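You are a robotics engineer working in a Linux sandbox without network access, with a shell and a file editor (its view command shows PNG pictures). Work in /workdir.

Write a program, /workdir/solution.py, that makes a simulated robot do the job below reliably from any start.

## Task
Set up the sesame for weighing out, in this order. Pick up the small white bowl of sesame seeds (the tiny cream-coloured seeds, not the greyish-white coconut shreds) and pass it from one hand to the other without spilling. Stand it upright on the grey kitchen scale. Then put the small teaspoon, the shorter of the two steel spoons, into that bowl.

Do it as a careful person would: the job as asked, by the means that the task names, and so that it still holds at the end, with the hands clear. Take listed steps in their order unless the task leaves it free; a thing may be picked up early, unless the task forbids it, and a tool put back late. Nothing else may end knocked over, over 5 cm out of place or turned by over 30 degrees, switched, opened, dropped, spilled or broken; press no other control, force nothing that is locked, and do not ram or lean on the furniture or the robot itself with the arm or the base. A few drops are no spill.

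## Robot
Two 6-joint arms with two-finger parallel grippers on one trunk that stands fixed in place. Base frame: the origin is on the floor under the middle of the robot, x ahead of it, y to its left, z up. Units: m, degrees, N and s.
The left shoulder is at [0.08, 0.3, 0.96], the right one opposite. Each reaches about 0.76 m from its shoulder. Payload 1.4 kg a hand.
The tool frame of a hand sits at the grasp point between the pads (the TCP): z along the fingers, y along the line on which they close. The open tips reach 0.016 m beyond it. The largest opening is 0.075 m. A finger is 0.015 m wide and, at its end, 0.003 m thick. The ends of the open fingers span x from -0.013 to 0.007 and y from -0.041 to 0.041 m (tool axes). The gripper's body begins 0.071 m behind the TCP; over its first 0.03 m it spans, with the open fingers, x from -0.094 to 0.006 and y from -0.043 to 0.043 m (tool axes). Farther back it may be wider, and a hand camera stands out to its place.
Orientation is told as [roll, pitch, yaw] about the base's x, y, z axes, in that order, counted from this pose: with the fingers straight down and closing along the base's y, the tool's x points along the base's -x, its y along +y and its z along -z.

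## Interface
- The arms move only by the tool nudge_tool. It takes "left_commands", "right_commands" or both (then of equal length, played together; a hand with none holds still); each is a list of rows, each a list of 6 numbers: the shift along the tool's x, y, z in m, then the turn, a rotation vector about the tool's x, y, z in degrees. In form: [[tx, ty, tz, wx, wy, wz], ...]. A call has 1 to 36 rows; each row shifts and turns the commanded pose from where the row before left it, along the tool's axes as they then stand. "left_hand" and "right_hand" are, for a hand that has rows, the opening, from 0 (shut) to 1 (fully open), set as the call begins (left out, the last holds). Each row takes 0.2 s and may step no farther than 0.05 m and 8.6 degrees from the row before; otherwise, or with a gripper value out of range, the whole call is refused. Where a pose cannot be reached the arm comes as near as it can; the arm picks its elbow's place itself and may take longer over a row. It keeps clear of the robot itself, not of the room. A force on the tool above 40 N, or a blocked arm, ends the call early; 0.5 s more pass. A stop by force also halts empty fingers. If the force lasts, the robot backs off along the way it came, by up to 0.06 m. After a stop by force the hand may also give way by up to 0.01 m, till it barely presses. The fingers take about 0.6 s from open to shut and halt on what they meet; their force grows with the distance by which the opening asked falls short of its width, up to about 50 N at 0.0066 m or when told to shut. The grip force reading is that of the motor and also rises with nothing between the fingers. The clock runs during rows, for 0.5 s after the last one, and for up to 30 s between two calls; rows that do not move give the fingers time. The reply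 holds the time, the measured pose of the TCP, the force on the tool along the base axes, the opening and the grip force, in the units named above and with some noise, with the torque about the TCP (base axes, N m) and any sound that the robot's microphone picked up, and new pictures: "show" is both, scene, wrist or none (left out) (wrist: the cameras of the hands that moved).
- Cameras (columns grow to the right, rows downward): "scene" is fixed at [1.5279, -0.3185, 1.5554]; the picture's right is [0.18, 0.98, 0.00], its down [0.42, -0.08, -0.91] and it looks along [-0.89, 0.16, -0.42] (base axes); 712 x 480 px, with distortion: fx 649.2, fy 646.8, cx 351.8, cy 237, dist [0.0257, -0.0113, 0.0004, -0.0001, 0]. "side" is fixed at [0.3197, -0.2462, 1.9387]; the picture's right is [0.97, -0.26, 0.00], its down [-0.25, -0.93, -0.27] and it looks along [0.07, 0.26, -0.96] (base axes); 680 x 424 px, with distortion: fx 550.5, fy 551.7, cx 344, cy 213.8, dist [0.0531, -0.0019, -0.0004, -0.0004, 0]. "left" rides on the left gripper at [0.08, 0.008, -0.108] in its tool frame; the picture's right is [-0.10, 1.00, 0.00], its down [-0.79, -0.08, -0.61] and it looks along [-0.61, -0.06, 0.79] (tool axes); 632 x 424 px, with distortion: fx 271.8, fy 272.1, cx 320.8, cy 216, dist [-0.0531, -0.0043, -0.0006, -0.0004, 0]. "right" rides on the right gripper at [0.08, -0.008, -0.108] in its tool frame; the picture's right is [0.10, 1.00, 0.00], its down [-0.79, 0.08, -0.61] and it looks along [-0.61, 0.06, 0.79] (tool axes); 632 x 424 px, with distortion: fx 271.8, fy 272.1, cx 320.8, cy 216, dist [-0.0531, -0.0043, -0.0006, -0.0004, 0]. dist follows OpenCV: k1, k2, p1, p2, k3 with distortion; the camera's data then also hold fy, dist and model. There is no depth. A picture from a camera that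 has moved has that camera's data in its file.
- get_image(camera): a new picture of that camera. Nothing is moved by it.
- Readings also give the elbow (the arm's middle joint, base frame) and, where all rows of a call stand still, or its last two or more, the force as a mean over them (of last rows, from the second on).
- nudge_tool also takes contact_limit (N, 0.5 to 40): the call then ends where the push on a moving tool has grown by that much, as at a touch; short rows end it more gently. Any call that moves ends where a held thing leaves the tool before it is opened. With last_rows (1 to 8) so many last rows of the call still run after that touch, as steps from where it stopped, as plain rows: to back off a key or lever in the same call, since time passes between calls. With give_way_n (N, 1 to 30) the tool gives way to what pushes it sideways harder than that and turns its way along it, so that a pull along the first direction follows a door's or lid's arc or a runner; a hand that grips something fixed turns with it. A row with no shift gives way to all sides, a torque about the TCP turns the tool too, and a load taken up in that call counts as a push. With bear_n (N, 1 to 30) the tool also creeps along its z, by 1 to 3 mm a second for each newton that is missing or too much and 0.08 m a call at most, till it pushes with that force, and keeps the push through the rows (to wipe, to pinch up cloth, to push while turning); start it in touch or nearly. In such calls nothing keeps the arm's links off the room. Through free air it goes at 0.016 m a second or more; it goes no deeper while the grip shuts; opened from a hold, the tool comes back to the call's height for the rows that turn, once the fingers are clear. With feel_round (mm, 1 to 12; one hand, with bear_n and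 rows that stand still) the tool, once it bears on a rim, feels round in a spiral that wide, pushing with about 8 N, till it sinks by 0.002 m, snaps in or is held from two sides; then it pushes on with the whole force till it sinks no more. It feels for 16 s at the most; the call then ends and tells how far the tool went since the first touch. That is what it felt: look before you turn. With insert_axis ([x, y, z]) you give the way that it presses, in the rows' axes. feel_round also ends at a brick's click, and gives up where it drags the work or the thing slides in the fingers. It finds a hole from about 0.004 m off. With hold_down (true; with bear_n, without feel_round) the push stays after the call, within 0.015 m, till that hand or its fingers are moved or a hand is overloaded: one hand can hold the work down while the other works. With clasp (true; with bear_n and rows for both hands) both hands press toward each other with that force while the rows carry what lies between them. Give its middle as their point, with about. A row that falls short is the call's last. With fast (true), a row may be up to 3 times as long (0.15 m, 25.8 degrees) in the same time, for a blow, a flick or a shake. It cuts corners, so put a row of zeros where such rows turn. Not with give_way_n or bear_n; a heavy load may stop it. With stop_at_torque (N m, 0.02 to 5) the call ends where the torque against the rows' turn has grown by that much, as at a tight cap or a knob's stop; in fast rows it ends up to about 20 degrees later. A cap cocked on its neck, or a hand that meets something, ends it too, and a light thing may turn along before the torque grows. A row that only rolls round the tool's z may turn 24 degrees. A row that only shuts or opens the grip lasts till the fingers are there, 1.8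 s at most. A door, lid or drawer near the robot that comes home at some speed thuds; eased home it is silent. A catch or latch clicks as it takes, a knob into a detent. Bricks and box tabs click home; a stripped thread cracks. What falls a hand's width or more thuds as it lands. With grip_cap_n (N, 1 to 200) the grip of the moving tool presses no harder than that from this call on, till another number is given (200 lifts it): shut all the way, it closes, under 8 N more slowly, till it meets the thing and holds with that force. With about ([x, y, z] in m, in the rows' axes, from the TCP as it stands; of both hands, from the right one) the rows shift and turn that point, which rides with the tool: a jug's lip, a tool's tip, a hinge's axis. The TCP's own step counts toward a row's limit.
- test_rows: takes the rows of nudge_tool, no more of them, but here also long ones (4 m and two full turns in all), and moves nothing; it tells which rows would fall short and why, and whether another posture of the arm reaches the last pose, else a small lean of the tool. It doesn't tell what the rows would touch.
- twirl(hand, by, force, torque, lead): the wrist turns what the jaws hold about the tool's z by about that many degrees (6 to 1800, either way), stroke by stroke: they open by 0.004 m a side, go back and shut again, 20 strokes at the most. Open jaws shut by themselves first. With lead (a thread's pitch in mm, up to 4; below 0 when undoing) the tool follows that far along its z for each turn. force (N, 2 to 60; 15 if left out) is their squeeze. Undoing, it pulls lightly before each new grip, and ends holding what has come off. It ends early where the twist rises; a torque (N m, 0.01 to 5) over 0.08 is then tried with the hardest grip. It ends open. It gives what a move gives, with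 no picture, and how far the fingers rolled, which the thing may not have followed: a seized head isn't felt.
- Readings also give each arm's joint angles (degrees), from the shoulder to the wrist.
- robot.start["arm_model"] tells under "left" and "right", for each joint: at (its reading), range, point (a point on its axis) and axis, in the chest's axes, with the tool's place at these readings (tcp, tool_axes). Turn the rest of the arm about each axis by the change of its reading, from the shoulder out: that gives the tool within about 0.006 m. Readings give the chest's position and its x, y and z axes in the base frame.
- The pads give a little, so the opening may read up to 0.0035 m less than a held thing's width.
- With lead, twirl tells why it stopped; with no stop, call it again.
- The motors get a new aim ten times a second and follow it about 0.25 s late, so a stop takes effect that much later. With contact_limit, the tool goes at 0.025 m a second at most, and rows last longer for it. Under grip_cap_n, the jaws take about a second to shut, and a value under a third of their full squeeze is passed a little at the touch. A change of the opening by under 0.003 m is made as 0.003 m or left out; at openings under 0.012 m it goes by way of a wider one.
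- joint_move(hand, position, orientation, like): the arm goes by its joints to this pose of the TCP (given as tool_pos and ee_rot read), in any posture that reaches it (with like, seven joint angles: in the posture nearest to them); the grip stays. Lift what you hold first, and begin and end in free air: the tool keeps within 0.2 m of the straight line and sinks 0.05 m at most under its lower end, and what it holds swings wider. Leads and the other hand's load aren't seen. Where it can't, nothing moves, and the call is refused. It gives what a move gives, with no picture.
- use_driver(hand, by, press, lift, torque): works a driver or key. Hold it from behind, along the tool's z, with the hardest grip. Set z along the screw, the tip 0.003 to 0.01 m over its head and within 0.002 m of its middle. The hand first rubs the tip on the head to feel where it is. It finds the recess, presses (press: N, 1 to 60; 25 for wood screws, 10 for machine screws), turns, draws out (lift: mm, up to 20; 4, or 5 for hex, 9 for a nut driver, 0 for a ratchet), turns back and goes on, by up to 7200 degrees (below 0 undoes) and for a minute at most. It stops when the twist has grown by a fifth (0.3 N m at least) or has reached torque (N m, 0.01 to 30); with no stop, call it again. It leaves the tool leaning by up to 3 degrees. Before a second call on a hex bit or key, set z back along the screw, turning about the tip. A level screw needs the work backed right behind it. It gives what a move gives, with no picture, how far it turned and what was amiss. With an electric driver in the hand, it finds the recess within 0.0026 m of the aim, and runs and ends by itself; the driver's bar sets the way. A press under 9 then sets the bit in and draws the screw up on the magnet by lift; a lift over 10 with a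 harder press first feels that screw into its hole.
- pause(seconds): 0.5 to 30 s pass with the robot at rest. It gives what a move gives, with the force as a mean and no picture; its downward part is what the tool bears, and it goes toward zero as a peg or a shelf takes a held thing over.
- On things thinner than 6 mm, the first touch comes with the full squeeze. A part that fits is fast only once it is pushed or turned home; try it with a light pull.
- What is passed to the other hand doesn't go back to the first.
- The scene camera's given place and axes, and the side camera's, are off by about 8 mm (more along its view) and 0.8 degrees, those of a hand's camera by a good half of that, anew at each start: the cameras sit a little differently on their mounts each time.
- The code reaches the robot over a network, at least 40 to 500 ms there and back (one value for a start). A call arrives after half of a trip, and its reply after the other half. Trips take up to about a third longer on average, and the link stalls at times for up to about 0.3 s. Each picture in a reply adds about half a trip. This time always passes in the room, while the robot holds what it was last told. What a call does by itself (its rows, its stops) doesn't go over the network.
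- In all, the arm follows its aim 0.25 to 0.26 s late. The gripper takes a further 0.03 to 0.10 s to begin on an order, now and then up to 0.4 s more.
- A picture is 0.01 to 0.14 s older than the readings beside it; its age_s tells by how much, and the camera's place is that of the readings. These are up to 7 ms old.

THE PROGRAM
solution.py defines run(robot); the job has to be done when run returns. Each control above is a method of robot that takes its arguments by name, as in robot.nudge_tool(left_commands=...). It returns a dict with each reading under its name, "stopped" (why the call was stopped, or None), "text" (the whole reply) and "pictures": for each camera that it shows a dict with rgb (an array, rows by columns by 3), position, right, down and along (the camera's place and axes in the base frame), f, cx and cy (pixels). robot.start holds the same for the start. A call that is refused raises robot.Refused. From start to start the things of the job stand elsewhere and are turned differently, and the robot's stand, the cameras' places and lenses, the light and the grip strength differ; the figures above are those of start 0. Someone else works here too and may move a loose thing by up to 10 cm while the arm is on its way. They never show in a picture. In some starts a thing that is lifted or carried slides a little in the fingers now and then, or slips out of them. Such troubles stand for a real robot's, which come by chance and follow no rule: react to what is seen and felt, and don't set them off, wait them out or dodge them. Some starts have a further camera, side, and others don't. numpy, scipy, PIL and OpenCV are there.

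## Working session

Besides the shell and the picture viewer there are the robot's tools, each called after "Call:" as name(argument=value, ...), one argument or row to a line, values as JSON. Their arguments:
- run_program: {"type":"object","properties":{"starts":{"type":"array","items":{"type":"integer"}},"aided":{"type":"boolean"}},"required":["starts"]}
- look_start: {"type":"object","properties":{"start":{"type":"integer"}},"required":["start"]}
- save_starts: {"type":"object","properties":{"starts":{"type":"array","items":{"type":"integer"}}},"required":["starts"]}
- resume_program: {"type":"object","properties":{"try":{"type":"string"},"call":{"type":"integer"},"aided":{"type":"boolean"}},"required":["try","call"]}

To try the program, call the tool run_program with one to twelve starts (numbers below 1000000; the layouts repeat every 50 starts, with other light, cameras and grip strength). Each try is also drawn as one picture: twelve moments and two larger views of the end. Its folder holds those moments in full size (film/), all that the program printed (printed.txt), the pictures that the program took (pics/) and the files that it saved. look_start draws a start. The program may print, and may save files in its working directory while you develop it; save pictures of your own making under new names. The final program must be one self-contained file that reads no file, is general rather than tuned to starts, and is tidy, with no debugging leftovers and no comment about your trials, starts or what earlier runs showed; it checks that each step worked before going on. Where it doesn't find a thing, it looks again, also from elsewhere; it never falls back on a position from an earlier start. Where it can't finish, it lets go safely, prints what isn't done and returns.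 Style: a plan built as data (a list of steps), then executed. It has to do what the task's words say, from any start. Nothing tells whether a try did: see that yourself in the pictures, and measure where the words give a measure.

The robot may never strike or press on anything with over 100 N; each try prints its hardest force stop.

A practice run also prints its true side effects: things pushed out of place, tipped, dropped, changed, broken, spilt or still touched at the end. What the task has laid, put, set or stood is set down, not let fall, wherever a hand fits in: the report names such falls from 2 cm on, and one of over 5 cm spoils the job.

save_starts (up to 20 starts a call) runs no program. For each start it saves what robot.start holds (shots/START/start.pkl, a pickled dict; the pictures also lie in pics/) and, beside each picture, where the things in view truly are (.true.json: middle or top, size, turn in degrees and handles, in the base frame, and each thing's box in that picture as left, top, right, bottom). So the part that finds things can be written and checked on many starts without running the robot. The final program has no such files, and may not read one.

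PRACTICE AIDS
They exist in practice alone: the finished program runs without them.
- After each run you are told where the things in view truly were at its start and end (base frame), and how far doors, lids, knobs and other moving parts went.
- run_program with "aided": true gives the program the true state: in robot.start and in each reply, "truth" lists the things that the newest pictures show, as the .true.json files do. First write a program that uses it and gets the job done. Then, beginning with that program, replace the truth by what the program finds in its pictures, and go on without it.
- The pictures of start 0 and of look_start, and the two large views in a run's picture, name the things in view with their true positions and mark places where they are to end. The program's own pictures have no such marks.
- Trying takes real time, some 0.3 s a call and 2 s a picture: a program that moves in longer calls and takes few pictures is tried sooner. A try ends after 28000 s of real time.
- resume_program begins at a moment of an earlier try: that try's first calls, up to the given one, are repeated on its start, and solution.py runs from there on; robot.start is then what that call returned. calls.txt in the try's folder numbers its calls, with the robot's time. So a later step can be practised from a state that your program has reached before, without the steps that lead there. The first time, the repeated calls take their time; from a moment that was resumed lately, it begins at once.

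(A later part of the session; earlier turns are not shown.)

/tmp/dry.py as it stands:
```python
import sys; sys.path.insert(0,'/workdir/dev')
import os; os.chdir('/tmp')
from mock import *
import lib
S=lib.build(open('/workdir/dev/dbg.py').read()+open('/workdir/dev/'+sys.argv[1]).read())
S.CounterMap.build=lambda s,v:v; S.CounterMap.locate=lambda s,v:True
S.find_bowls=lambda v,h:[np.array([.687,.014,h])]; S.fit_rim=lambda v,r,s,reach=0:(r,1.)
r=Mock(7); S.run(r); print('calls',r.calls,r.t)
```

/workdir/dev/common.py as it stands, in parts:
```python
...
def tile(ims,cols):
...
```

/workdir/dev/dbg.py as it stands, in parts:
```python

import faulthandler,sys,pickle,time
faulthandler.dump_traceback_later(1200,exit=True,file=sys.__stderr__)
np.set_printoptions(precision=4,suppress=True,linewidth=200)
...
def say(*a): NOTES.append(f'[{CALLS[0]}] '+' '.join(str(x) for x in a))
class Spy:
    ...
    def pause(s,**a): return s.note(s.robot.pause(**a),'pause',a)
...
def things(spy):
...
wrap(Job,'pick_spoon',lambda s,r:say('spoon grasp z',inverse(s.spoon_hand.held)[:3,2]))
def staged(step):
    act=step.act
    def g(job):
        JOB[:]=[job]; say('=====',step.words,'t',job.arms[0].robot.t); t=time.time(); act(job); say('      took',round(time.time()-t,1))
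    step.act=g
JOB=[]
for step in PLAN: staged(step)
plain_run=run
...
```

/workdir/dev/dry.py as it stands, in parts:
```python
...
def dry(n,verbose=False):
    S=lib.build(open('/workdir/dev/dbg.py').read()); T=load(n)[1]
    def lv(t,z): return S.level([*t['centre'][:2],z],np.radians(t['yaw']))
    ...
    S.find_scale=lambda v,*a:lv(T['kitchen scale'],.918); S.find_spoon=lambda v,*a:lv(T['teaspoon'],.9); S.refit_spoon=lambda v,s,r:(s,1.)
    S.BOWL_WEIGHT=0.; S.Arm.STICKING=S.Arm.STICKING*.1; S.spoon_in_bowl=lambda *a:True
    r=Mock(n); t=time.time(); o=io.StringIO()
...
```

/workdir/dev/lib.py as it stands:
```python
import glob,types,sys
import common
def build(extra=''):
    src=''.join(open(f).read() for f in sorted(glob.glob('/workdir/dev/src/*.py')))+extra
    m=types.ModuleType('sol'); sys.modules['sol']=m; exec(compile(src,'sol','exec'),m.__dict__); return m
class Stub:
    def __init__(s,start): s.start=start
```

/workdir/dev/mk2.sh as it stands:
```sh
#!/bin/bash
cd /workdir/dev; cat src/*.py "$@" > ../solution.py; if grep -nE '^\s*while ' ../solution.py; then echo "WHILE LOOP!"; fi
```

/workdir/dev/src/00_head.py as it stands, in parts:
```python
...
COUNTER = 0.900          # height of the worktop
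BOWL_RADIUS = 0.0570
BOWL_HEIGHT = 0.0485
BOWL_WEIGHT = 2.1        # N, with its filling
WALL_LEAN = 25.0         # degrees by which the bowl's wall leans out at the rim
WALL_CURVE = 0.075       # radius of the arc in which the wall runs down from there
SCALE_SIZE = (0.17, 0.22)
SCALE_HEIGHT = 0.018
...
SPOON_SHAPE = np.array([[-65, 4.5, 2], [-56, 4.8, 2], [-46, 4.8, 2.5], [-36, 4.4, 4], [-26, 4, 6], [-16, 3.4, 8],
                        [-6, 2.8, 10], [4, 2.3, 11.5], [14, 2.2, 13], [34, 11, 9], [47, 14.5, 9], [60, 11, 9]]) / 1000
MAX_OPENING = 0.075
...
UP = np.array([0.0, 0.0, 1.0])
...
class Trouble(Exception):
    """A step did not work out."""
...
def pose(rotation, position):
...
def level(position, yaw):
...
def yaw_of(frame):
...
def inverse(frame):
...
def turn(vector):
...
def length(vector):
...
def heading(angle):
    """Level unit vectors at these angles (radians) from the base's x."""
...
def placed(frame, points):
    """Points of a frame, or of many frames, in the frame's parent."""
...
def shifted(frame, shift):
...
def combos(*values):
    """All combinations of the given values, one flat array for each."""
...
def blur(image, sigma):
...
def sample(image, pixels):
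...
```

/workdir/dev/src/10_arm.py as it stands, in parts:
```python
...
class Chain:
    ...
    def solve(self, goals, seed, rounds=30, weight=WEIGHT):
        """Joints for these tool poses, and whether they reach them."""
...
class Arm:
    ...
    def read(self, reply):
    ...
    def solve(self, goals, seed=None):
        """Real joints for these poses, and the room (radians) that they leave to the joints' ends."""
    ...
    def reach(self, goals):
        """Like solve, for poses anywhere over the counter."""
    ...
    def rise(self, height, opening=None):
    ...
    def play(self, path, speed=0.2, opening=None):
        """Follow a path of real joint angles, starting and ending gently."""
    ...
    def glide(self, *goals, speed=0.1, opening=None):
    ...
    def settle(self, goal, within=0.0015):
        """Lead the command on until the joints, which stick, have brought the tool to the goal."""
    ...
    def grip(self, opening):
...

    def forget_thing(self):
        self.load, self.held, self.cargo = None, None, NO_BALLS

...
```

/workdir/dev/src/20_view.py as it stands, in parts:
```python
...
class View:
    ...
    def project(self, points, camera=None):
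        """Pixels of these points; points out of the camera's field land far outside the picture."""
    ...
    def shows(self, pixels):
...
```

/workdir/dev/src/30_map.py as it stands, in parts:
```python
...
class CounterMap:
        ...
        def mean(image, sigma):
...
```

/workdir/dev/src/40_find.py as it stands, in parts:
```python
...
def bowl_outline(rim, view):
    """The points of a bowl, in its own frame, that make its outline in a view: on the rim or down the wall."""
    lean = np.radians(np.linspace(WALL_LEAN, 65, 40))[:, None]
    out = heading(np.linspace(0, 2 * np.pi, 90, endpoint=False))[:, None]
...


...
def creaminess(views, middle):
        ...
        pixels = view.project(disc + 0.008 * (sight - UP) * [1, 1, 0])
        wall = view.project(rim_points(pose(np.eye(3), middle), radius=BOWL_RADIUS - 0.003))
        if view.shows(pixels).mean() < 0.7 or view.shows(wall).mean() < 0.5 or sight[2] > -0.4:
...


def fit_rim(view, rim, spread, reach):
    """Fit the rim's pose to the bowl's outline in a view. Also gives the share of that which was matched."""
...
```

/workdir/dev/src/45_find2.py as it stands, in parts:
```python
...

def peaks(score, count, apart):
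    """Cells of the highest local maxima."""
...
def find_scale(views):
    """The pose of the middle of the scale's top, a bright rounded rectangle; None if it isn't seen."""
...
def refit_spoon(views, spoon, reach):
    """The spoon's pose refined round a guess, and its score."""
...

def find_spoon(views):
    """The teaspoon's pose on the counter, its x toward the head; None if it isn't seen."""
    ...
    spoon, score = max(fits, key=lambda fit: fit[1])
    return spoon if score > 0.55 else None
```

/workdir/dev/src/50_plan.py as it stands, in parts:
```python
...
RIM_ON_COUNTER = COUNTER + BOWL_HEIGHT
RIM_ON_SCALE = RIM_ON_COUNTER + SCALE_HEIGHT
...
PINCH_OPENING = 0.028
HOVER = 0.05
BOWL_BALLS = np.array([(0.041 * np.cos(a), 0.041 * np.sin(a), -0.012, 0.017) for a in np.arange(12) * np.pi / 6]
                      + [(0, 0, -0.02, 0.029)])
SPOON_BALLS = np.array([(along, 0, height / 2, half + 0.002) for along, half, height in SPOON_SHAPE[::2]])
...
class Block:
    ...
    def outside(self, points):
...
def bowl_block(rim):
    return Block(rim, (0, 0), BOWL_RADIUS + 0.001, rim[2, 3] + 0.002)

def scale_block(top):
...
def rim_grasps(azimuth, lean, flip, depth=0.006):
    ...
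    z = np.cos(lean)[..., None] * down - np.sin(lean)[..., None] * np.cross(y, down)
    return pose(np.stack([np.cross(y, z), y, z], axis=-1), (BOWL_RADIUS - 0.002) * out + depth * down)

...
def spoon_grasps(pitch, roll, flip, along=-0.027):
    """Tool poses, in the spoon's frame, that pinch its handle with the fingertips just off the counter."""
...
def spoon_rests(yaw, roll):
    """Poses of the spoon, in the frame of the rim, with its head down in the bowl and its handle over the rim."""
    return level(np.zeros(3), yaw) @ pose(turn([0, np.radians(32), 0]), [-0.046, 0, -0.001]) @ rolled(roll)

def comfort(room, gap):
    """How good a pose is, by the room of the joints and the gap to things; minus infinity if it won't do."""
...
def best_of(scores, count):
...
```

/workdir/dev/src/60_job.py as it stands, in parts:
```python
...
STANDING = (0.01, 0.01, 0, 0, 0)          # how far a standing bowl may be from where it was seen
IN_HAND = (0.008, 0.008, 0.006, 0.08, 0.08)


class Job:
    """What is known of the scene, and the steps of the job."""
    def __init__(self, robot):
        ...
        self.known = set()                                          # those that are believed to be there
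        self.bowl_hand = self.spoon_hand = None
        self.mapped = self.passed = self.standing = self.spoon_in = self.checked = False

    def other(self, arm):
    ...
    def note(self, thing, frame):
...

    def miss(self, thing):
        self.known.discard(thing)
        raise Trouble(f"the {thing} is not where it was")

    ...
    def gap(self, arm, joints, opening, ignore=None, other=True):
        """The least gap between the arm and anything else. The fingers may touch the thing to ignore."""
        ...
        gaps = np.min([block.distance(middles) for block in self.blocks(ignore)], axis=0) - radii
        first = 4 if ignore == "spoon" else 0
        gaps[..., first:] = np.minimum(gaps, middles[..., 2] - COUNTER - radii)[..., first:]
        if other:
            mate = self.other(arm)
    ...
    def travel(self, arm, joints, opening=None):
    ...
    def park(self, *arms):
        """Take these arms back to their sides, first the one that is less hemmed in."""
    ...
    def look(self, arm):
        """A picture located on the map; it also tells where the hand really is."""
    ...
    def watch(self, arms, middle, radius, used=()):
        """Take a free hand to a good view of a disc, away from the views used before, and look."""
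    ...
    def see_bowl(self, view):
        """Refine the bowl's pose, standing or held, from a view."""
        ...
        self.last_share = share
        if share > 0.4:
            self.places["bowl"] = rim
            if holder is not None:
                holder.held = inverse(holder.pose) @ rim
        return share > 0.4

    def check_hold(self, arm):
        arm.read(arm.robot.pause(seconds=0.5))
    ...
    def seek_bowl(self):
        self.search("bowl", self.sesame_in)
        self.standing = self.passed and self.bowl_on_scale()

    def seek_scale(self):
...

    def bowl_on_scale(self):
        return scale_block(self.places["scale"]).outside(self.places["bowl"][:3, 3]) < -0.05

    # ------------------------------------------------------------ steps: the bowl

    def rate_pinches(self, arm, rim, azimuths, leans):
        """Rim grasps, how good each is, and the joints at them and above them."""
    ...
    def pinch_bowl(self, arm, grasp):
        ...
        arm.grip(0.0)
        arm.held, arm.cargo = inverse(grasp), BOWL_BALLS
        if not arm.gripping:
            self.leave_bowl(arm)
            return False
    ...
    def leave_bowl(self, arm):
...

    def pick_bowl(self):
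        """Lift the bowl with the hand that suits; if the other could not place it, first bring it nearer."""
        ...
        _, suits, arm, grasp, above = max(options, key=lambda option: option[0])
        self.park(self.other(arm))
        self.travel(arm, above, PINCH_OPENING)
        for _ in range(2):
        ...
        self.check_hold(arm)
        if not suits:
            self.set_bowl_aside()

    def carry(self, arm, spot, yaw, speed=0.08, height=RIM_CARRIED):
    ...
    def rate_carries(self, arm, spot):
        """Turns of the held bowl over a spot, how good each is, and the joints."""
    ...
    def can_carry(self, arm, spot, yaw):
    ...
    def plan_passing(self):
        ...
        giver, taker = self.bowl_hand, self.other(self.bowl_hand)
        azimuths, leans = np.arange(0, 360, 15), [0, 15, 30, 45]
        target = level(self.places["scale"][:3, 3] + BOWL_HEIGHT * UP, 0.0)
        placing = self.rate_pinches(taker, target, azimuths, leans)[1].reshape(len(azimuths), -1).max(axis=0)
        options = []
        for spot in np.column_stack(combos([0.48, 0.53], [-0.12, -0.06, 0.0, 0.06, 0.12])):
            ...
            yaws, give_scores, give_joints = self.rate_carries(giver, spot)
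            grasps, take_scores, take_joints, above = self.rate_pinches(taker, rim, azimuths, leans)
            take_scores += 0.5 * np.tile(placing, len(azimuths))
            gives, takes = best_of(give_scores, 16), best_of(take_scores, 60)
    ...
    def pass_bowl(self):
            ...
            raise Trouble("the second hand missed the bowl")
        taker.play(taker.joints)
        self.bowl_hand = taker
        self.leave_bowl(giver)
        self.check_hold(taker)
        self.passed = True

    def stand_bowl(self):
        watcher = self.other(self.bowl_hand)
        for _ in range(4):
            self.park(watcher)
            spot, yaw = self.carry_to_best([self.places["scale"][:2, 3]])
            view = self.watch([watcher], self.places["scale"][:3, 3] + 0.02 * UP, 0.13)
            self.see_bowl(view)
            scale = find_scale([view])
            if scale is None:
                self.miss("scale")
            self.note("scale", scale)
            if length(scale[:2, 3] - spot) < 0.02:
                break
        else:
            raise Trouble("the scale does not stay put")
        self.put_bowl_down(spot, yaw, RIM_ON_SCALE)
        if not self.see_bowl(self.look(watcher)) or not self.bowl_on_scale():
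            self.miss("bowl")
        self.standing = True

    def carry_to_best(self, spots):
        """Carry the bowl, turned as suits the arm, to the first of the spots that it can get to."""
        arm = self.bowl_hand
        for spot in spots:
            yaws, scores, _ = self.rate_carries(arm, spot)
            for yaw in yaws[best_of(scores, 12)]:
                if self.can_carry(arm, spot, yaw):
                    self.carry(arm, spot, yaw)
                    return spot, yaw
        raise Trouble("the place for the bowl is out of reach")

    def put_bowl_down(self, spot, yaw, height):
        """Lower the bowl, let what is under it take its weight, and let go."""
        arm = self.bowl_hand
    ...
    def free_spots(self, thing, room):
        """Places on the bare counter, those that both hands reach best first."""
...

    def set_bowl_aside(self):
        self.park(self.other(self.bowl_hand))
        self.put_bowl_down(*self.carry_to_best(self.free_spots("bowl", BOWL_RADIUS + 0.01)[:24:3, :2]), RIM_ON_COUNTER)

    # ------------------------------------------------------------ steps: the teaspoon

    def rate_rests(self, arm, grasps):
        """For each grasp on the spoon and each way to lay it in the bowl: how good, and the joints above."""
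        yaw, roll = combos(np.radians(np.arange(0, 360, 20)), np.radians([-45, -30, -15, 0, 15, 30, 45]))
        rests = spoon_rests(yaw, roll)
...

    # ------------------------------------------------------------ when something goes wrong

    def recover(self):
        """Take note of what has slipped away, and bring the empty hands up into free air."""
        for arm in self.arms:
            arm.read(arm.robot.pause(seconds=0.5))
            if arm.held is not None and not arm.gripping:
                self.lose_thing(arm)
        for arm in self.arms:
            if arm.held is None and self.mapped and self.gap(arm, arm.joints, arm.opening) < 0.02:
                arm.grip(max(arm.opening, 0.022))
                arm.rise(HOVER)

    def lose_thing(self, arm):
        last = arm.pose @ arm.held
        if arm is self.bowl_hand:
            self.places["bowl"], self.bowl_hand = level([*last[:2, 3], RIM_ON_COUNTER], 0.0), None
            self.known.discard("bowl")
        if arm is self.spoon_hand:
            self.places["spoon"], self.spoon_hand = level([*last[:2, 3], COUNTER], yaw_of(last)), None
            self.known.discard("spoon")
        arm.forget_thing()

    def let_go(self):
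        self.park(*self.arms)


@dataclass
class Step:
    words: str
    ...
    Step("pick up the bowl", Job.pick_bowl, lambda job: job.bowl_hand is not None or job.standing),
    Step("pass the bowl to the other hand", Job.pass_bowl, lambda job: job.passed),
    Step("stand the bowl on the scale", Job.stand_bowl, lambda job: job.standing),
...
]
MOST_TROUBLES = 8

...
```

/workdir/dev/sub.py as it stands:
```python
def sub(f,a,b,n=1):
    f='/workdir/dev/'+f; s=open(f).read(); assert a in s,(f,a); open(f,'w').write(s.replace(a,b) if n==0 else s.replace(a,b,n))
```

View /workdir/view/a.png

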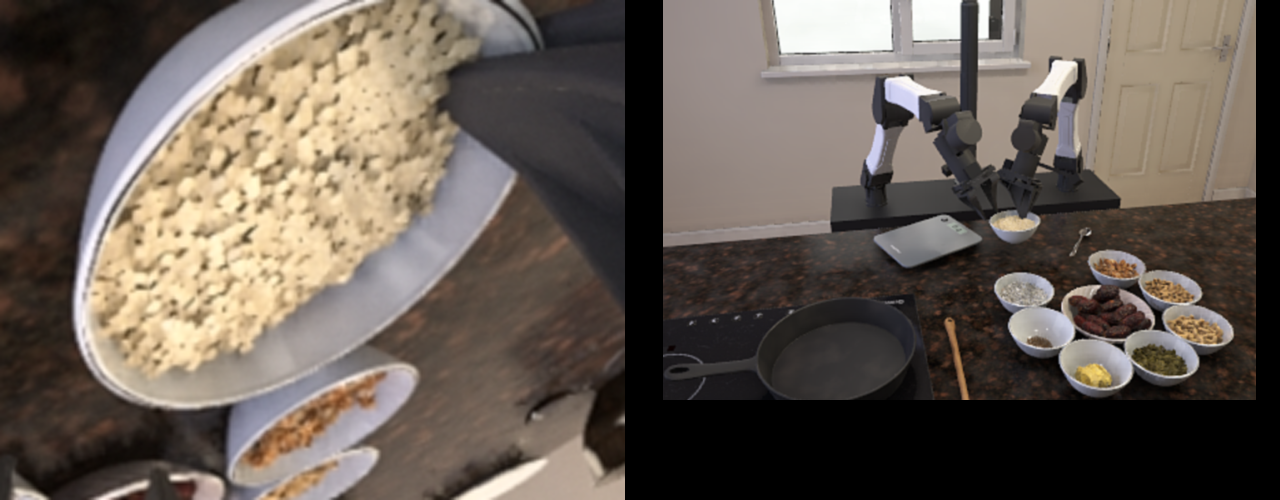

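```bash
cd /workdir/dev; cat sub.py; cat > /tmp/e.py <<'E'
import sys; sys.path.insert(0,'/workdir/dev')
def sub(f,a,b):
    p='/workdir/dev/src/'+f; s=open(p).read(); assert s.count(a)==1,(f,a,s.count(a)); open(p,'w').write(s.replace(a,b))
def between(f,a,b,new):
    p='/workdir/dev/src/'+f; s=open(p).read(); i=s.index(a); j=s.index(b,i) if b else len(s); open(p,'w').write(s[:i]+new+s[j:])
sub('00_head.py','BOWL_RADIUS = 0.0570','BOWL_RADIUS = 0.058')
sub('00_head.py',"WALL_LEAN = 25.0         # degrees by which the bowl's wall leans out at the rim\nWALL_CURVE = 0.075       # radius of the arc in which the wall runs down from there\n",
"RIM_LEAN = 16.0          # degrees by which the bowl's wall leans out at the rim\nWALL_CURVE = 0.1         # radius of the arc in which it runs down from there\nWALL_LEAN = 25.0         # its lean where the fingers pinch it\n")
sub('40_find.py','np.linspace(WALL_LEAN, 65, 40)','np.linspace(RIM_LEAN, 46, 40)')
sub('40_find.py','radius=BOWL_RADIUS - 0.003','radius=BOWL_RADIUS - 0.004')
sub('50_plan.py','(BOWL_RADIUS - 0.002) * out','(BOWL_RADIUS - 0.003) * out')
sub('50_plan.py','BOWL_RADIUS + 0.001, rim','BOWL_RADIUS, rim')
sub('50_plan.py','turn([0, np.radians(32), 0]), [-0.046, 0, -0.001]','turn([0, np.radians(29), 0]), [-0.036, 0, 0.001]')
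between('45_find2.py','def find_spoon',None,open('/workdir/dev/src/45_find2.py').read().split('def find_spoon')[1].join(['def find_spoon',''])+'''def spoon_in_bowl(view, rim):
    """How clearly a spoon's handle runs from within the filling out over the rim."""
    along, half, height = SPOON_SHAPE[:-2].T
    middle = np.column_stack([along, 0 * along, height])
    sides = np.column_stack([0 * half, half + 0.003, 0 * half])
    azimuth, swing, pitch, inward = combos(np.radians(np.arange(0, 360, 1.5)), np.radians(np.arange(-24, 25, 4)),
                                           np.radians([12, 18, 24, 30]), [0.012, 0.024])
    crossings = level(BOWL_RADIUS * heading(azimuth), azimuth + np.pi + swing)
    spoons = rim @ crossings @ pose(turn(np.outer(pitch, [0, 1, 0])), np.zeros(3))
    spoons = spoons @ pose(np.eye(3), np.outer(inward, [1, 0, 0]) - 0.005 * UP)
    pixels = view.project(placed(spoons, np.vstack([middle, middle + sides, middle - sides])))
    colours = np.stack([sample(np.log(blur(view.rgb[..., c], 0.6) + 25), pixels) for c in range(3)], axis=-1)
    inside, left, right = np.split(colours, 3, axis=1)
    ridge = np.sqrt(np.maximum(((inside - left) * (inside - right)).mean(axis=-1), 0))
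    return (np.tanh(ridge / 0.25) * view.shows(pixels[:, :len(middle)])).mean(axis=1).max()


''')
J='60_job.py'
sub(J,'''        self.bowl_hand = self.spoon_hand = None
        self.mapped = self.passed = self.standing = self.spoon_in = self.checked = False
''','''        self.bowl_hand = self.spoon_hand = None                     # the arms that hold them
        self.receiver = None                                        # the arm that the bowl was passed to
        self.mapped = self.spoon_in = self.checked = False

    @property
    def standing(self):
        """Whether the bowl, after its passing, stands on the scale."""
        if self.receiver is None or self.bowl_hand is not None or not {"bowl", "scale"} <= self.known:
            return False
        return scale_block(self.places["scale"]).outside(self.places["bowl"][:3, 3]) < -0.045
''')
sub(J,'''    def miss(self, thing):
        self.known.discard(thing)
        raise Trouble(f"the {thing} is not where it was")''','''    def miss(self, *things):
        self.known.difference_update(things)
        raise Trouble(f"the {things[0]} is not where it was")''')
sub(J,'''        self.standing = self.passed and self.bowl_on_scale()
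''','')
sub(J,'''    def bowl_on_scale(self):
        return scale_block(self.places["scale"]).outside(self.places["bowl"][:3, 3]) < -0.05

''','')
sub(J,'''        if share > 0.4:
            self.places["bowl"] = rim
            if holder is not None:
                holder.held = inverse(holder.pose) @ rim
        return share > 0.4''','''        if share < 0.45:
            return False
        self.places["bowl"] = rim
        if holder is not None:
            holder.held = inverse(holder.pose) @ rim
        return True''')
between(J,'    def pick_bowl','        self.park(self.other(arm))\n        self.travel(arm, above, PINCH','''    def over_scale(self):
        return level(self.places["scale"][:3, 3] + BOWL_HEIGHT * UP, 0.0)

    def pick_bowl(self):
        """Lift the bowl with the hand that suits; if the other could not place it, first bring it nearer."""
        self.set_spoon_aside()
        options = []
        for arm in self.arms if self.receiver is None else [self.receiver]:
            grasps, scores, _, above = self.rate_pinches(arm, self.places["bowl"], FINE_AZIMUTHS, FINE_LEANS)
            placer = self.receiver or self.other(arm)
            placing = max(-1, self.rate_pinches(placer, self.over_scale(), AZIMUTHS, LEANS)[1].max())
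            options += [(scores[i] + placing, placing > 0.1, arm, grasps[i], above[i]) for i in best_of(scores, 1)]
        if not options:
            self.receiver = None
            raise Trouble("the bowl is out of reach")
        _, suits, arm, grasp, above = max(options, key=lambda option: option[0])
''')
sub(J,'''        if not suits:
            self.set_bowl_aside()''','''        if not suits and self.receiver is None:
            self.set_bowl_aside()''')
sub(J,'''        azimuths, leans = np.arange(0, 360, 15), [0, 15, 30, 45]
        target = level(self.places["scale"][:3, 3] + BOWL_HEIGHT * UP, 0.0)
        placing = self.rate_pinches(taker, target, azimuths, leans)[1].reshape(len(azimuths), -1).max(axis=0)
''','''        placing = self.rate_pinches(taker, self.over_scale(), AZIMUTHS, LEANS)[1].reshape(len(AZIMUTHS), -1).max(axis=0)
''')
sub(J,'self.rate_pinches(taker, rim, azimuths, leans)','self.rate_pinches(taker, rim, AZIMUTHS, LEANS)')
sub(J,'np.tile(placing, len(azimuths))','np.tile(placing, len(AZIMUTHS))')
sub(J,'''IN_HAND = (0.008, 0.008, 0.006, 0.08, 0.08)
''','''IN_HAND = (0.008, 0.008, 0.006, 0.08, 0.08)
AZIMUTHS, LEANS = np.arange(0, 360, 15), np.arange(0, 46, 15)             # rim grasps to plan with
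FINE_AZIMUTHS, FINE_LEANS = np.arange(0, 360, 5), np.arange(0, 61, 5)
''')
sub(J,'''        taker.play(taker.joints)
        self.bowl_hand = taker
        self.leave_bowl(giver)
        self.check_hold(taker)
        self.passed = True
''','''        self.bowl_hand = taker
        taker.play(taker.joints)
        self.leave_bowl(giver)
        self.check_hold(taker)
        self.receiver = taker
''')
between(J,'    def stand_bowl','    def put_bowl_down','''    def stand_bowl(self):
        watcher = self.other(self.bowl_hand)
        for _ in range(4):
            self.park(watcher)
            middle = self.places["scale"][:3, 3]
            place = self.carry_to_best([middle, *(middle + 0.025 * heading(np.arange(8) * np.pi / 4))])
            if place is None:
                self.receiver = None
                self.set_bowl_aside()
                raise Trouble("the scale is out of this hand's reach")
            view = self.watch([watcher], middle + 0.02 * UP, 0.13)
            self.see_bowl(view)
            self.see_scale(view)
            if length(self.places["scale"][:3, 3] - middle) < 0.015:
                break
        else:
            raise Trouble("the scale does not stay put")
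        self.put_bowl_down(*place, RIM_ON_SCALE)
        if not self.see_bowl(self.look(watcher)) or not self.standing:
            self.miss("bowl", "scale")

    def carry_to_best(self, spots):
        """Carry the bowl, turned as suits the arm, to the first of the spots that it can get to, if any."""
        arm = self.bowl_hand
        for spot in np.array(spots)[:, :2]:
            yaws, scores, _ = self.rate_carries(arm, spot)
            for yaw in yaws[best_of(scores, 12)]:
                if self.can_carry(arm, spot, yaw):
                    self.carry(arm, spot, yaw)
                    return spot, yaw
        return None

''')
sub(J,'''    def check_hold(self, arm):''','''    def see_scale(self, view):
        scale = find_scale([view])
        if scale is None:
            self.miss("scale")
        self.note("scale", scale)

    def check_hold(self, arm):''')
between(J,'    def set_bowl_aside','    # ------------------------------------------------------------ steps: the teaspoon','''    def set_bowl_aside(self):
        if self.bowl_hand is not None:
            self.park(self.other(self.bowl_hand))
            place = self.carry_to_best(self.free_spots("bowl", BOWL_RADIUS + 0.01)[:60:3])
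            if place is None:
                raise Trouble("there is no free place for the bowl")
            self.put_bowl_down(*place, RIM_ON_COUNTER)

''')
between(J,'    def rate_rests','    # ------------------------------------------------------------ when something','''    def rate_goals(self, arm, goals, ignore, opening=PINCH_OPENING):
        """How good it is to come down to each of these tool poses, and the joints above them."""
        joints, room = arm.reach(goals.reshape(-1, 4, 4))
        above, room_above = arm.solve(shifted(goals.reshape(-1, 4, 4), HOVER * UP), joints)
        scores = comfort(np.minimum(room, room_above), self.gap(arm, joints, opening, ignore, other=False))
        return scores.reshape(goals.shape[:-2]), above.reshape(goals.shape[:-2] + (6,))

    def rate_rests(self, arm, grasps):
        """For each grasp on the spoon and each way to lay it in the bowl: how good, and the joints above."""
        yaw, roll = combos(np.radians(np.arange(0, 360, 20)), np.radians([-45, -30, -15, 0, 15, 30, 45]))
        rests = spoon_rests(yaw, roll)
        scores, above = self.rate_goals(arm, self.places["bowl"] @ rests @ grasps[:, None], "bowl")
        return rests, scores - 0.35 * np.abs(roll), above

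    def pick_spoon(self):
        """Take the teaspoon by its handle, if possible with a hand that also reaches the bowl."""
        spoon = self.places["spoon"]
        pitch, roll, flip = combos(np.radians(np.arange(-40, 41, 10)), np.radians([-24, -12, 0, 12, 24]), [-1, 1])
        grasps = spoon_grasps(pitch, roll, flip)
        hovers = shifted(grasps, HOVER * UP + np.outer(flip < 0, [0.04, 0, 0]))
        options = []
        for arm in self.arms:
            joints, room = arm.reach(spoon @ grasps)
            above, room_above = arm.solve(spoon @ hovers, joints)
            scores = comfort(np.minimum(room, room_above), self.gap(arm, joints, PINCH_OPENING, "spoon", other=False))
            scores -= 0.15 * np.abs(pitch - 0.2 * flip) + 0.6 * np.abs(roll)
            good = best_of(scores, 40)
            if len(good):
                scores[good] += np.maximum(self.rate_rests(arm, grasps[good])[1].max(axis=1), -2)
                options += [(scores[i], arm, grasps[i], above[i]) for i in good[best_of(scores[good], 1)]]
        if not options:
            raise Trouble("the teaspoon is out of reach")
        _, arm, grasp, above = max(options, key=lambda option: option[0])
        self.park(self.other(arm))
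        self.travel(arm, above, MAX_OPENING)
        spoon, score = refit_spoon([self.look(arm)], spoon, 0.01)
        self.last_share = score
        if score < SPOON_MATCH:
            self.miss("spoon")
        self.note("spoon", spoon)
        arm.glide(shifted(spoon @ grasp, 0.02 * UP), opening=PINCH_OPENING)
        self.look(arm)
        arm.glide(shifted(spoon @ grasp, 0.012 * UP), spoon @ grasp, speed=0.04)
        arm.settle(spoon @ grasp)
        arm.grip(0.0)
        if not arm.gripping:
            self.miss("spoon")
        arm.held, arm.cargo, self.spoon_hand = inverse(grasp), SPOON_BALLS, arm
        arm.rise(HOVER)
        self.check_hold(arm)

    def lay_spoon(self):
        arm = self.spoon_hand
        watcher, grasp = self.other(arm), inverse(arm.held)
        self.park(watcher)
        rests, (scores,), (above,) = self.rate_rests(arm, grasp[None])
        choice = best_of(scores - 0.03 * np.abs(above - arm.joints).max(axis=1), 1)
        if not len(choice):
            self.set_spoon_aside()
            return
        self.travel(arm, above[choice[0]])
        self.look(arm)
        if not self.see_bowl(self.watch([watcher], self.places["bowl"][:3, 3], 0.08)):
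            self.miss("bowl", "scale")
        rest = self.places["bowl"] @ rests[choice[0]]
        self.put_spoon_down(rest)
        self.spoon_in = True
        self.note("spoon", level(placed(rest, np.array([[-0.025, 0, 0.005]]))[0], yaw_of(rest)))

    def put_spoon_down(self, rest):
        arm = self.spoon_hand
        goal = rest @ inverse(arm.held)
        arm.glide(shifted(goal, 0.04 * UP), shifted(goal, 0.008 * UP), speed=0.05)
        arm.settle(shifted(goal, 0.006 * UP), 0.002)
        arm.glide(goal, speed=0.02)
        self.check_hold(arm)
        arm.forget_thing()
        self.spoon_hand = None
        self.note("spoon", rest)
        arm.grip(0.022)
        arm.rise(0.06)

    def set_spoon_aside(self):
        """Lay the held teaspoon on the counter, where both hands reach it."""
        arm = self.spoon_hand
        if arm is None:
            return
        self.park(self.other(arm))
        spots = self.free_spots("spoon", 0.03)[:120:2]
        index, yaw = combos(np.arange(len(spots)), np.radians(np.arange(0, 360, 30)))
        rests = level(spots[index] + 0.002 * UP, yaw)
        goals = rests @ inverse(arm.held)
        scores, above = self.rate_goals(arm, goals, "spoon")
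        scores += np.maximum(self.rate_goals(self.other(arm), goals, "spoon")[0], -1)
        if not np.isfinite(scores).any():
            raise Trouble("there is no free place for the teaspoon")
        self.travel(arm, above[scores.argmax()])
        self.look(arm)
        self.put_spoon_down(rests[scores.argmax()])

    def finish(self):
        """With the hands away, see that the bowl is on the scale and the teaspoon in the bowl."""
        views = []
        for _ in range(2):
            self.park(*self.arms)
            view = self.watch(self.arms, self.places["bowl"][:3, 3], 0.13, views)
            views.append(view)
            self.see_scale(view)
            if not self.see_bowl(view) or not self.standing:
                self.miss("bowl", "scale")
            if spoon_in_bowl(view, self.places["bowl"]) > IN_BOWL_MATCH:
                self.park(view.arm)
                self.checked = True
                return
        self.spoon_in = False
        self.miss("spoon")

''')
between(J,'    def recover','    def lose_thing','''    def recover(self):
        """Take note of what has slipped away, and bring the empty hands up into free air."""
        for arm in self.arms:
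            arm.read(arm.robot.pause(seconds=0.5))
            if arm.held is not None and not arm.gripping:
                self.lose_thing(arm)
        for arm in self.arms:
            if arm.held is not None and arm not in (self.bowl_hand, self.spoon_hand):
                if self.bowl_hand is None:
                    self.bowl_hand = arm
                    self.known.add("bowl")
                else:
                    self.leave_bowl(arm)
                    self.receiver = self.bowl_hand
        for arm in self.arms:
            if arm.held is None and self.mapped and self.gap(arm, arm.joints, arm.opening) < 0.02:
                arm.grip(max(arm.opening, 0.022))
                arm.rise(HOVER)

''')
between(J,'    def let_go','@dataclass\nclass Step','''    def clear_hands(self):
        self.park(*self.arms)


''')
sub(J,'lambda job: job.passed)','lambda job: job.receiver is not None)')
between(J,'MOST_TROUBLES = 8',None,'''GIVING_UP = [Job.set_bowl_aside, Job.set_spoon_aside, Job.clear_hands]
MOST_TROUBLES = 10


def run(robot):
    """Always do the first step of the plan that is not done, so that a mishap leads back to the right step."""
    job, troubles, faults = Job(robot), 0, (Trouble, robot.Refused, ValueError)
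    for _ in range(4 * len(PLAN)):
        step = next((step for step in PLAN if not step.done(job)), None)
        if step is None:
            print("Done: the sesame bowl stands on the scale with the teaspoon in it.")
            return
        try:
            step.act(job)
        except faults as trouble:
            print(f"Could not {step.words}: {trouble}.")
            troubles += 1
            with suppress(*faults):
                job.recover()
            if troubles > MOST_TROUBLES:
                break
    for act in GIVING_UP:
        with suppress(*faults):
            act(job)
    print("Not done: " + "; ".join(step.words for step in PLAN if not step.done(job)) + ".")
''')
sub('45_find2.py','''def peaks(''','''SPOON_MATCH = 0.6        # the least scores that count as the teaspoon on the counter, and in the bowl
IN_BOWL_MATCH = 0.55


def peaks(''')
sub('45_find2.py','score > 0.55 else','score > SPOON_MATCH else')
E
python3 /tmp/e.py && cat > /tmp/t.py <<'E'
import sys; sys.path.insert(0,'/workdir/dev')
from t11 import *
for run,i,v,c,T in D:
    held=45<i<85
    r,s=S.fit_rim(v,S.level(c,0.),S.IN_HAND if held else S.STANDING,.012 if held else .008)
    t=time.time(); print(run,i,round(s,2),np.round((r[:3,3]-c)*1e3),round(S.spoon_in_bowl(v,r),2),round(time.time()-t,1), S.find_scale([v]) is not None, round(float(S.find_scale.best),2))
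E
python3 /tmp/t.py
```

```text
def sub(f,a,b,n=1):
    f='/workdir/dev/'+f; s=open(f).read(); assert a in s,(f,a); open(f,'w').write(s.replace(a,b) if n==0 else s.replace(a,b,n))
008_start10 41 0.92 [ 4. -4.  0.] 0.68 0.2 True 0.6
008_start10 56 1.0 [ 3. -0. -0.] 0.56 0.1 True 0.49
008_start10 61 1.0 [ 3.  2. -1.] 0.62 0.1 True 0.48
008_start10 65 1.0 [ 3.  2. -0.] 0.58 0.2 True 0.48
008_start10 79 0.98 [5. 1. 1.] 0.44 0.1 True 0.7
008_start10 89 0.99 [ 2. -0.  0.] 0.41 0.1 True 0.78
008_start10 111 0.94 [2. 1. 0.] 0.47 0.2 True 0.47
008_start10 126 0.99 [2. 0. 0.] 0.69 0.1 True 0.61
008_start0 41 0.91 [ 2. -2.  0.] 0.61 0.1 False 0.45
008_start0 52 1.0 [-1. -1.  1.] 0.69 0.2 False 0.45
008_start0 56 1.0 [1. 2. 0.] 0.68 0.1 False 0.45
008_start0 73 0.98 [-1.  2.  2.] 0.37 0.1 True 0.76
008_start0 80 0.91 [-2.  0.  2.] 0.35 0.2 True 0.65
008_start0 89 1.0 [-2. -0.  0.] 0.29 0.1 True 0.66
008_start0 106 0.98 [-2.  1.  0.] 0.87 0.1 True 0.47
008_start0 116 0.98 [-2.  1.  0.] 0.77 0.2 True 0.71
```

```bash
cd /workdir/dev; cat > ed.py <<'E'
def sub(f,a,b):
    p='/workdir/dev/src/'+f; s=open(p).read(); assert s.count(a)==1,(f,a,s.count(a)); open(p,'w').write(s.replace(a,b))
def between(f,a,b,new):
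    p='/workdir/dev/src/'+f; s=open(p).read(); i=s.index(a); j=s.index(b,i) if b else len(s); open(p,'w').write(s[:i]+new+s[j:])
J='60_job.py'
E
cat > /tmp/e.py <<'E'
import sys; sys.path.insert(0,'/workdir/dev')
from ed import *
sub(J,'''        first = 4 if ignore == "spoon" else 0
        gaps[..., first:] = np.minimum(gaps, middles[..., 2] - COUNTER - radii)[..., first:]
''','''        aloft = slice(4, len(radii) - len(arm.cargo)) if ignore == "spoon" else slice(None)
        gaps[..., aloft] = np.minimum(gaps, middles[..., 2] - COUNTER - radii)[..., aloft]
''')
sub(J,'if share < 0.45:','if share < 0.6:')
sub(J,'''        arm.grip(0.0)
        arm.held, arm.cargo = inverse(grasp), BOWL_BALLS
''','''        arm.held, arm.cargo = inverse(grasp), BOWL_BALLS
        arm.grip(0.0)
''')
between(J,'    def recover','        for arm in self.arms:\n            if arm.held is None and self.mapped','''    def recover(self):
        """Take note of what has slipped away, and bring the empty hands up into free air."""
        for arm in self.arms:
            if arm.held is not None:
                arm.grip(0.0)
                if not arm.gripping:
                    self.lose_thing(arm)
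        for arm in self.arms:
            if arm.held is not None and arm not in (self.bowl_hand, self.spoon_hand):
                self.receiver = self.bowl_hand
                self.leave_bowl(arm)
''')
sub(J,'''            self.set_spoon_aside()
            return
''','''            self.set_spoon_aside()
            raise Trouble("the bowl is out of this hand's reach")
''')
E
python3 /tmp/e.py; cat mock.py | head -60; sed -i 's/S.spoon_in_bowl=lambda \*a:True/S.spoon_in_bowl=lambda *a:1./' dry.py; nproc; for n in 0 2 5 13; do python3 dry.py $n & done; wait
```

```text
import sys,time,importlib.util,os
sys.path.insert(0,'/workdir/dev')
from common import *; from kin import *
class Mock:
    class Refused(Exception): pass
    def __init__(s,n):
        s.start,T=load(n); s.start['truth']=list(T.values()); s.K={h:Kin(s.start,h) for h in('left','right')}
        s.T={h:read_pose(s.start,h) for h in s.K}; s.q={h:s.K[h].q0.copy() for h in s.K}; s.o={h:.075 for h in s.K}; s.t=0; s.calls=0
    def reply(s):
        r=dict(s.start); r['time_s']=round(s.t,1); s.calls+=1
        for h in s.K:
            T=s.K[h].fk(s.q[h]); r[h+'_tool_pos']=list(T[:3,3]); r[h+'_ee_rot']=list(Rot.from_matrix(T[:3,:3]@DOWN).as_euler('xyz',degrees=True))
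            q=np.zeros(7); q[J]=np.degrees(s.q[h]); r[h+'_joint angles']=list(q); r[h+'_opening']=s.o[h]
        return r
    def nudge_tool(s,**a):
        for h in s.K:
            rows=a.get(h+'_commands')
            if rows is None: continue
            assert 1<=len(rows)<=36
            if h+'_hand' in a: s.o[h]=max(.003,a[h+'_hand']*.075)
            for x in rows:
                assert np.linalg.norm(x[:3])<=.05 and np.linalg.norm(x[3:])<=8.6,x
                s.T[h]=s.T[h]@pose(rotv(np.radians(x[3:])),x[:3]); s.q[h],e=s.K[h].ik(s.T[h],s.q[h])
                if e>2e-3: print('MOCK: short',h,round(e,4),np.round(np.degrees(s.q[h])))
            n=len(rows)
        s.t+=.2*n+.5
        return s.reply()
    def get_image(s,camera):
        return s.reply()
    def pause(s,seconds): return s.reply()
if __name__=='__main__':
    os.chdir('/tmp')
    sp=importlib.util.spec_from_file_location('sol','/workdir/solution.py'); m=importlib.util.module_from_spec(sp); sp.loader.exec_module(m)
    t=time.time(); r=Mock(int(sys.argv[1])); m.run(r); print('mock done',r.calls,'calls',round(time.time()-t,1),'s')
2
0 100 166 19 Done |  ['l[19 49 48 57 95 80]', 'r[25 27 75 51 82 45]', 'l[ 16  25  91  36  79 -19]']
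13 99 172 19 Done |  ['l[ 18  54  42  49  74 -64]', 'r[29 35 64 44 77 26]', 'l[ 10   7 117  21  68 -28]']
5 101 177 20 Done |  ['l[ 27  56  43  33  74 -47]', 'r[29 35 64 44 77 26]', 'r[ 53  50  54  38  92 -39]']
2 114 205 20 Done |  ['r[ 21  53  44  43  75 -57]', 'l[27 25 86 42 88 65]', 'r[ 9 20 85 51 74 30]', 'r[ 31  48  59  36  84 -49]']
```

```bash
cd /workdir/dev; cat > /tmp/e.py <<'E'
import sys; sys.path.insert(0,'/workdir/dev')
from ed import *
sub(J,'''        arm.held, arm.cargo = inverse(grasp), BOWL_BALLS
        arm.grip(0.0)
''','''        arm.grip(0.0)
        arm.held, arm.cargo = inverse(grasp), BOWL_BALLS
''')
between(J,'    def recover','    def lose_thing','''    def recover(self):
        """Take note of what has slipped away, and bring the empty hands up into free air."""
        for arm in self.arms:
            if not arm.still_gripping() or arm not in (self.bowl_hand, self.spoon_hand):
                self.lose_thing(arm)
        for arm in self.arms:
            if arm.held is None and self.mapped and self.gap(arm, arm.joints, arm.opening) < 0.02:
                arm.grip(max(arm.opening, 0.022))
                arm.rise(HOVER)

''')
between(J,'    def lose_thing','    def clear_hands','''    def lose_thing(self, arm):
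        if arm is self.bowl_hand:
            last = arm.pose @ arm.held
            self.places["bowl"], self.bowl_hand = level([*last[:2, 3], RIM_ON_COUNTER], 0.0), None
            self.known.discard("bowl")
        if arm is self.spoon_hand:
            last = arm.pose @ arm.held
            self.places["spoon"], self.spoon_hand = level([*last[:2, 3], COUNTER], yaw_of(last)), None
            self.known.discard("spoon")
        arm.forget_thing()

''')
sub(J,'''        arm.read(arm.robot.pause(seconds=0.5))
        if not arm.gripping:
            raise''','''        if not arm.still_gripping():
            raise''')
sub('10_arm.py','''    def forget_thing''','''    def still_gripping(self):
        self.read(self.robot.pause(seconds=0.5))
        return self.gripping

    def forget_thing''')
sub(J,'''        self.bowl_hand = taker
        taker.play(taker.joints)
        self.leave_bowl(giver)
        self.check_hold(taker)
        self.receiver = taker
''','''        taker.play(taker.joints)
        self.bowl_hand = self.receiver = taker
        self.leave_bowl(giver)
        if not taker.still_gripping():
            self.receiver = None
            raise Trouble("the bowl slipped as it was passed")
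''')
p='/workdir/dev/dbg.py'; s=open(p).read()
s=s.replace("def staged(step):","""_sib=spoon_in_bowl
def spoon_in_bowl(v,r):
    x=_sib(v,r); say('spoon_in_bowl',round(float(x),2)); return x
def staged(step):""")
s=s.replace("JOB[:]=[job]; say('=====',step.words,'t',job.arms[0].robot.t); t=time.time(); act(job); say('      took',round(time.time()-t,1))",
"""JOB[:]=[job]; say('=====',step.words,'t',job.arms[0].robot.t); t=time.time()
        try: act(job)
        except Exception as e: say('RAISED',repr(e),traceback.format_exc().splitlines()[-6:-1] if not isinstance(e,Trouble) else ''); raise
        say('      took',round(time.time()-t,1))""").replace('import faulthandler,','import traceback,faulthandler,').replace('dump_traceback_later(1200','dump_traceback_later(1800')
open(p,'w').write(s)
E
python3 /tmp/e.py; python3 dry.py 0 & python3 dry.py 2; wait; ./mk2.sh dbg.py
```

```text
0 100 166 9 Done |  ['l[19 49 48 57 95 80]', 'r[25 27 75 51 82 45]', 'l[ 16  25  91  36  79 -19]']
2 114 205 11 Done |  ['r[ 21  53  44  43  75 -57]', 'l[27 25 86 42 88 65]', 'r[ 9 20 85 51 74 30]', 'r[ 31  48  59  36  84 -49]']
```

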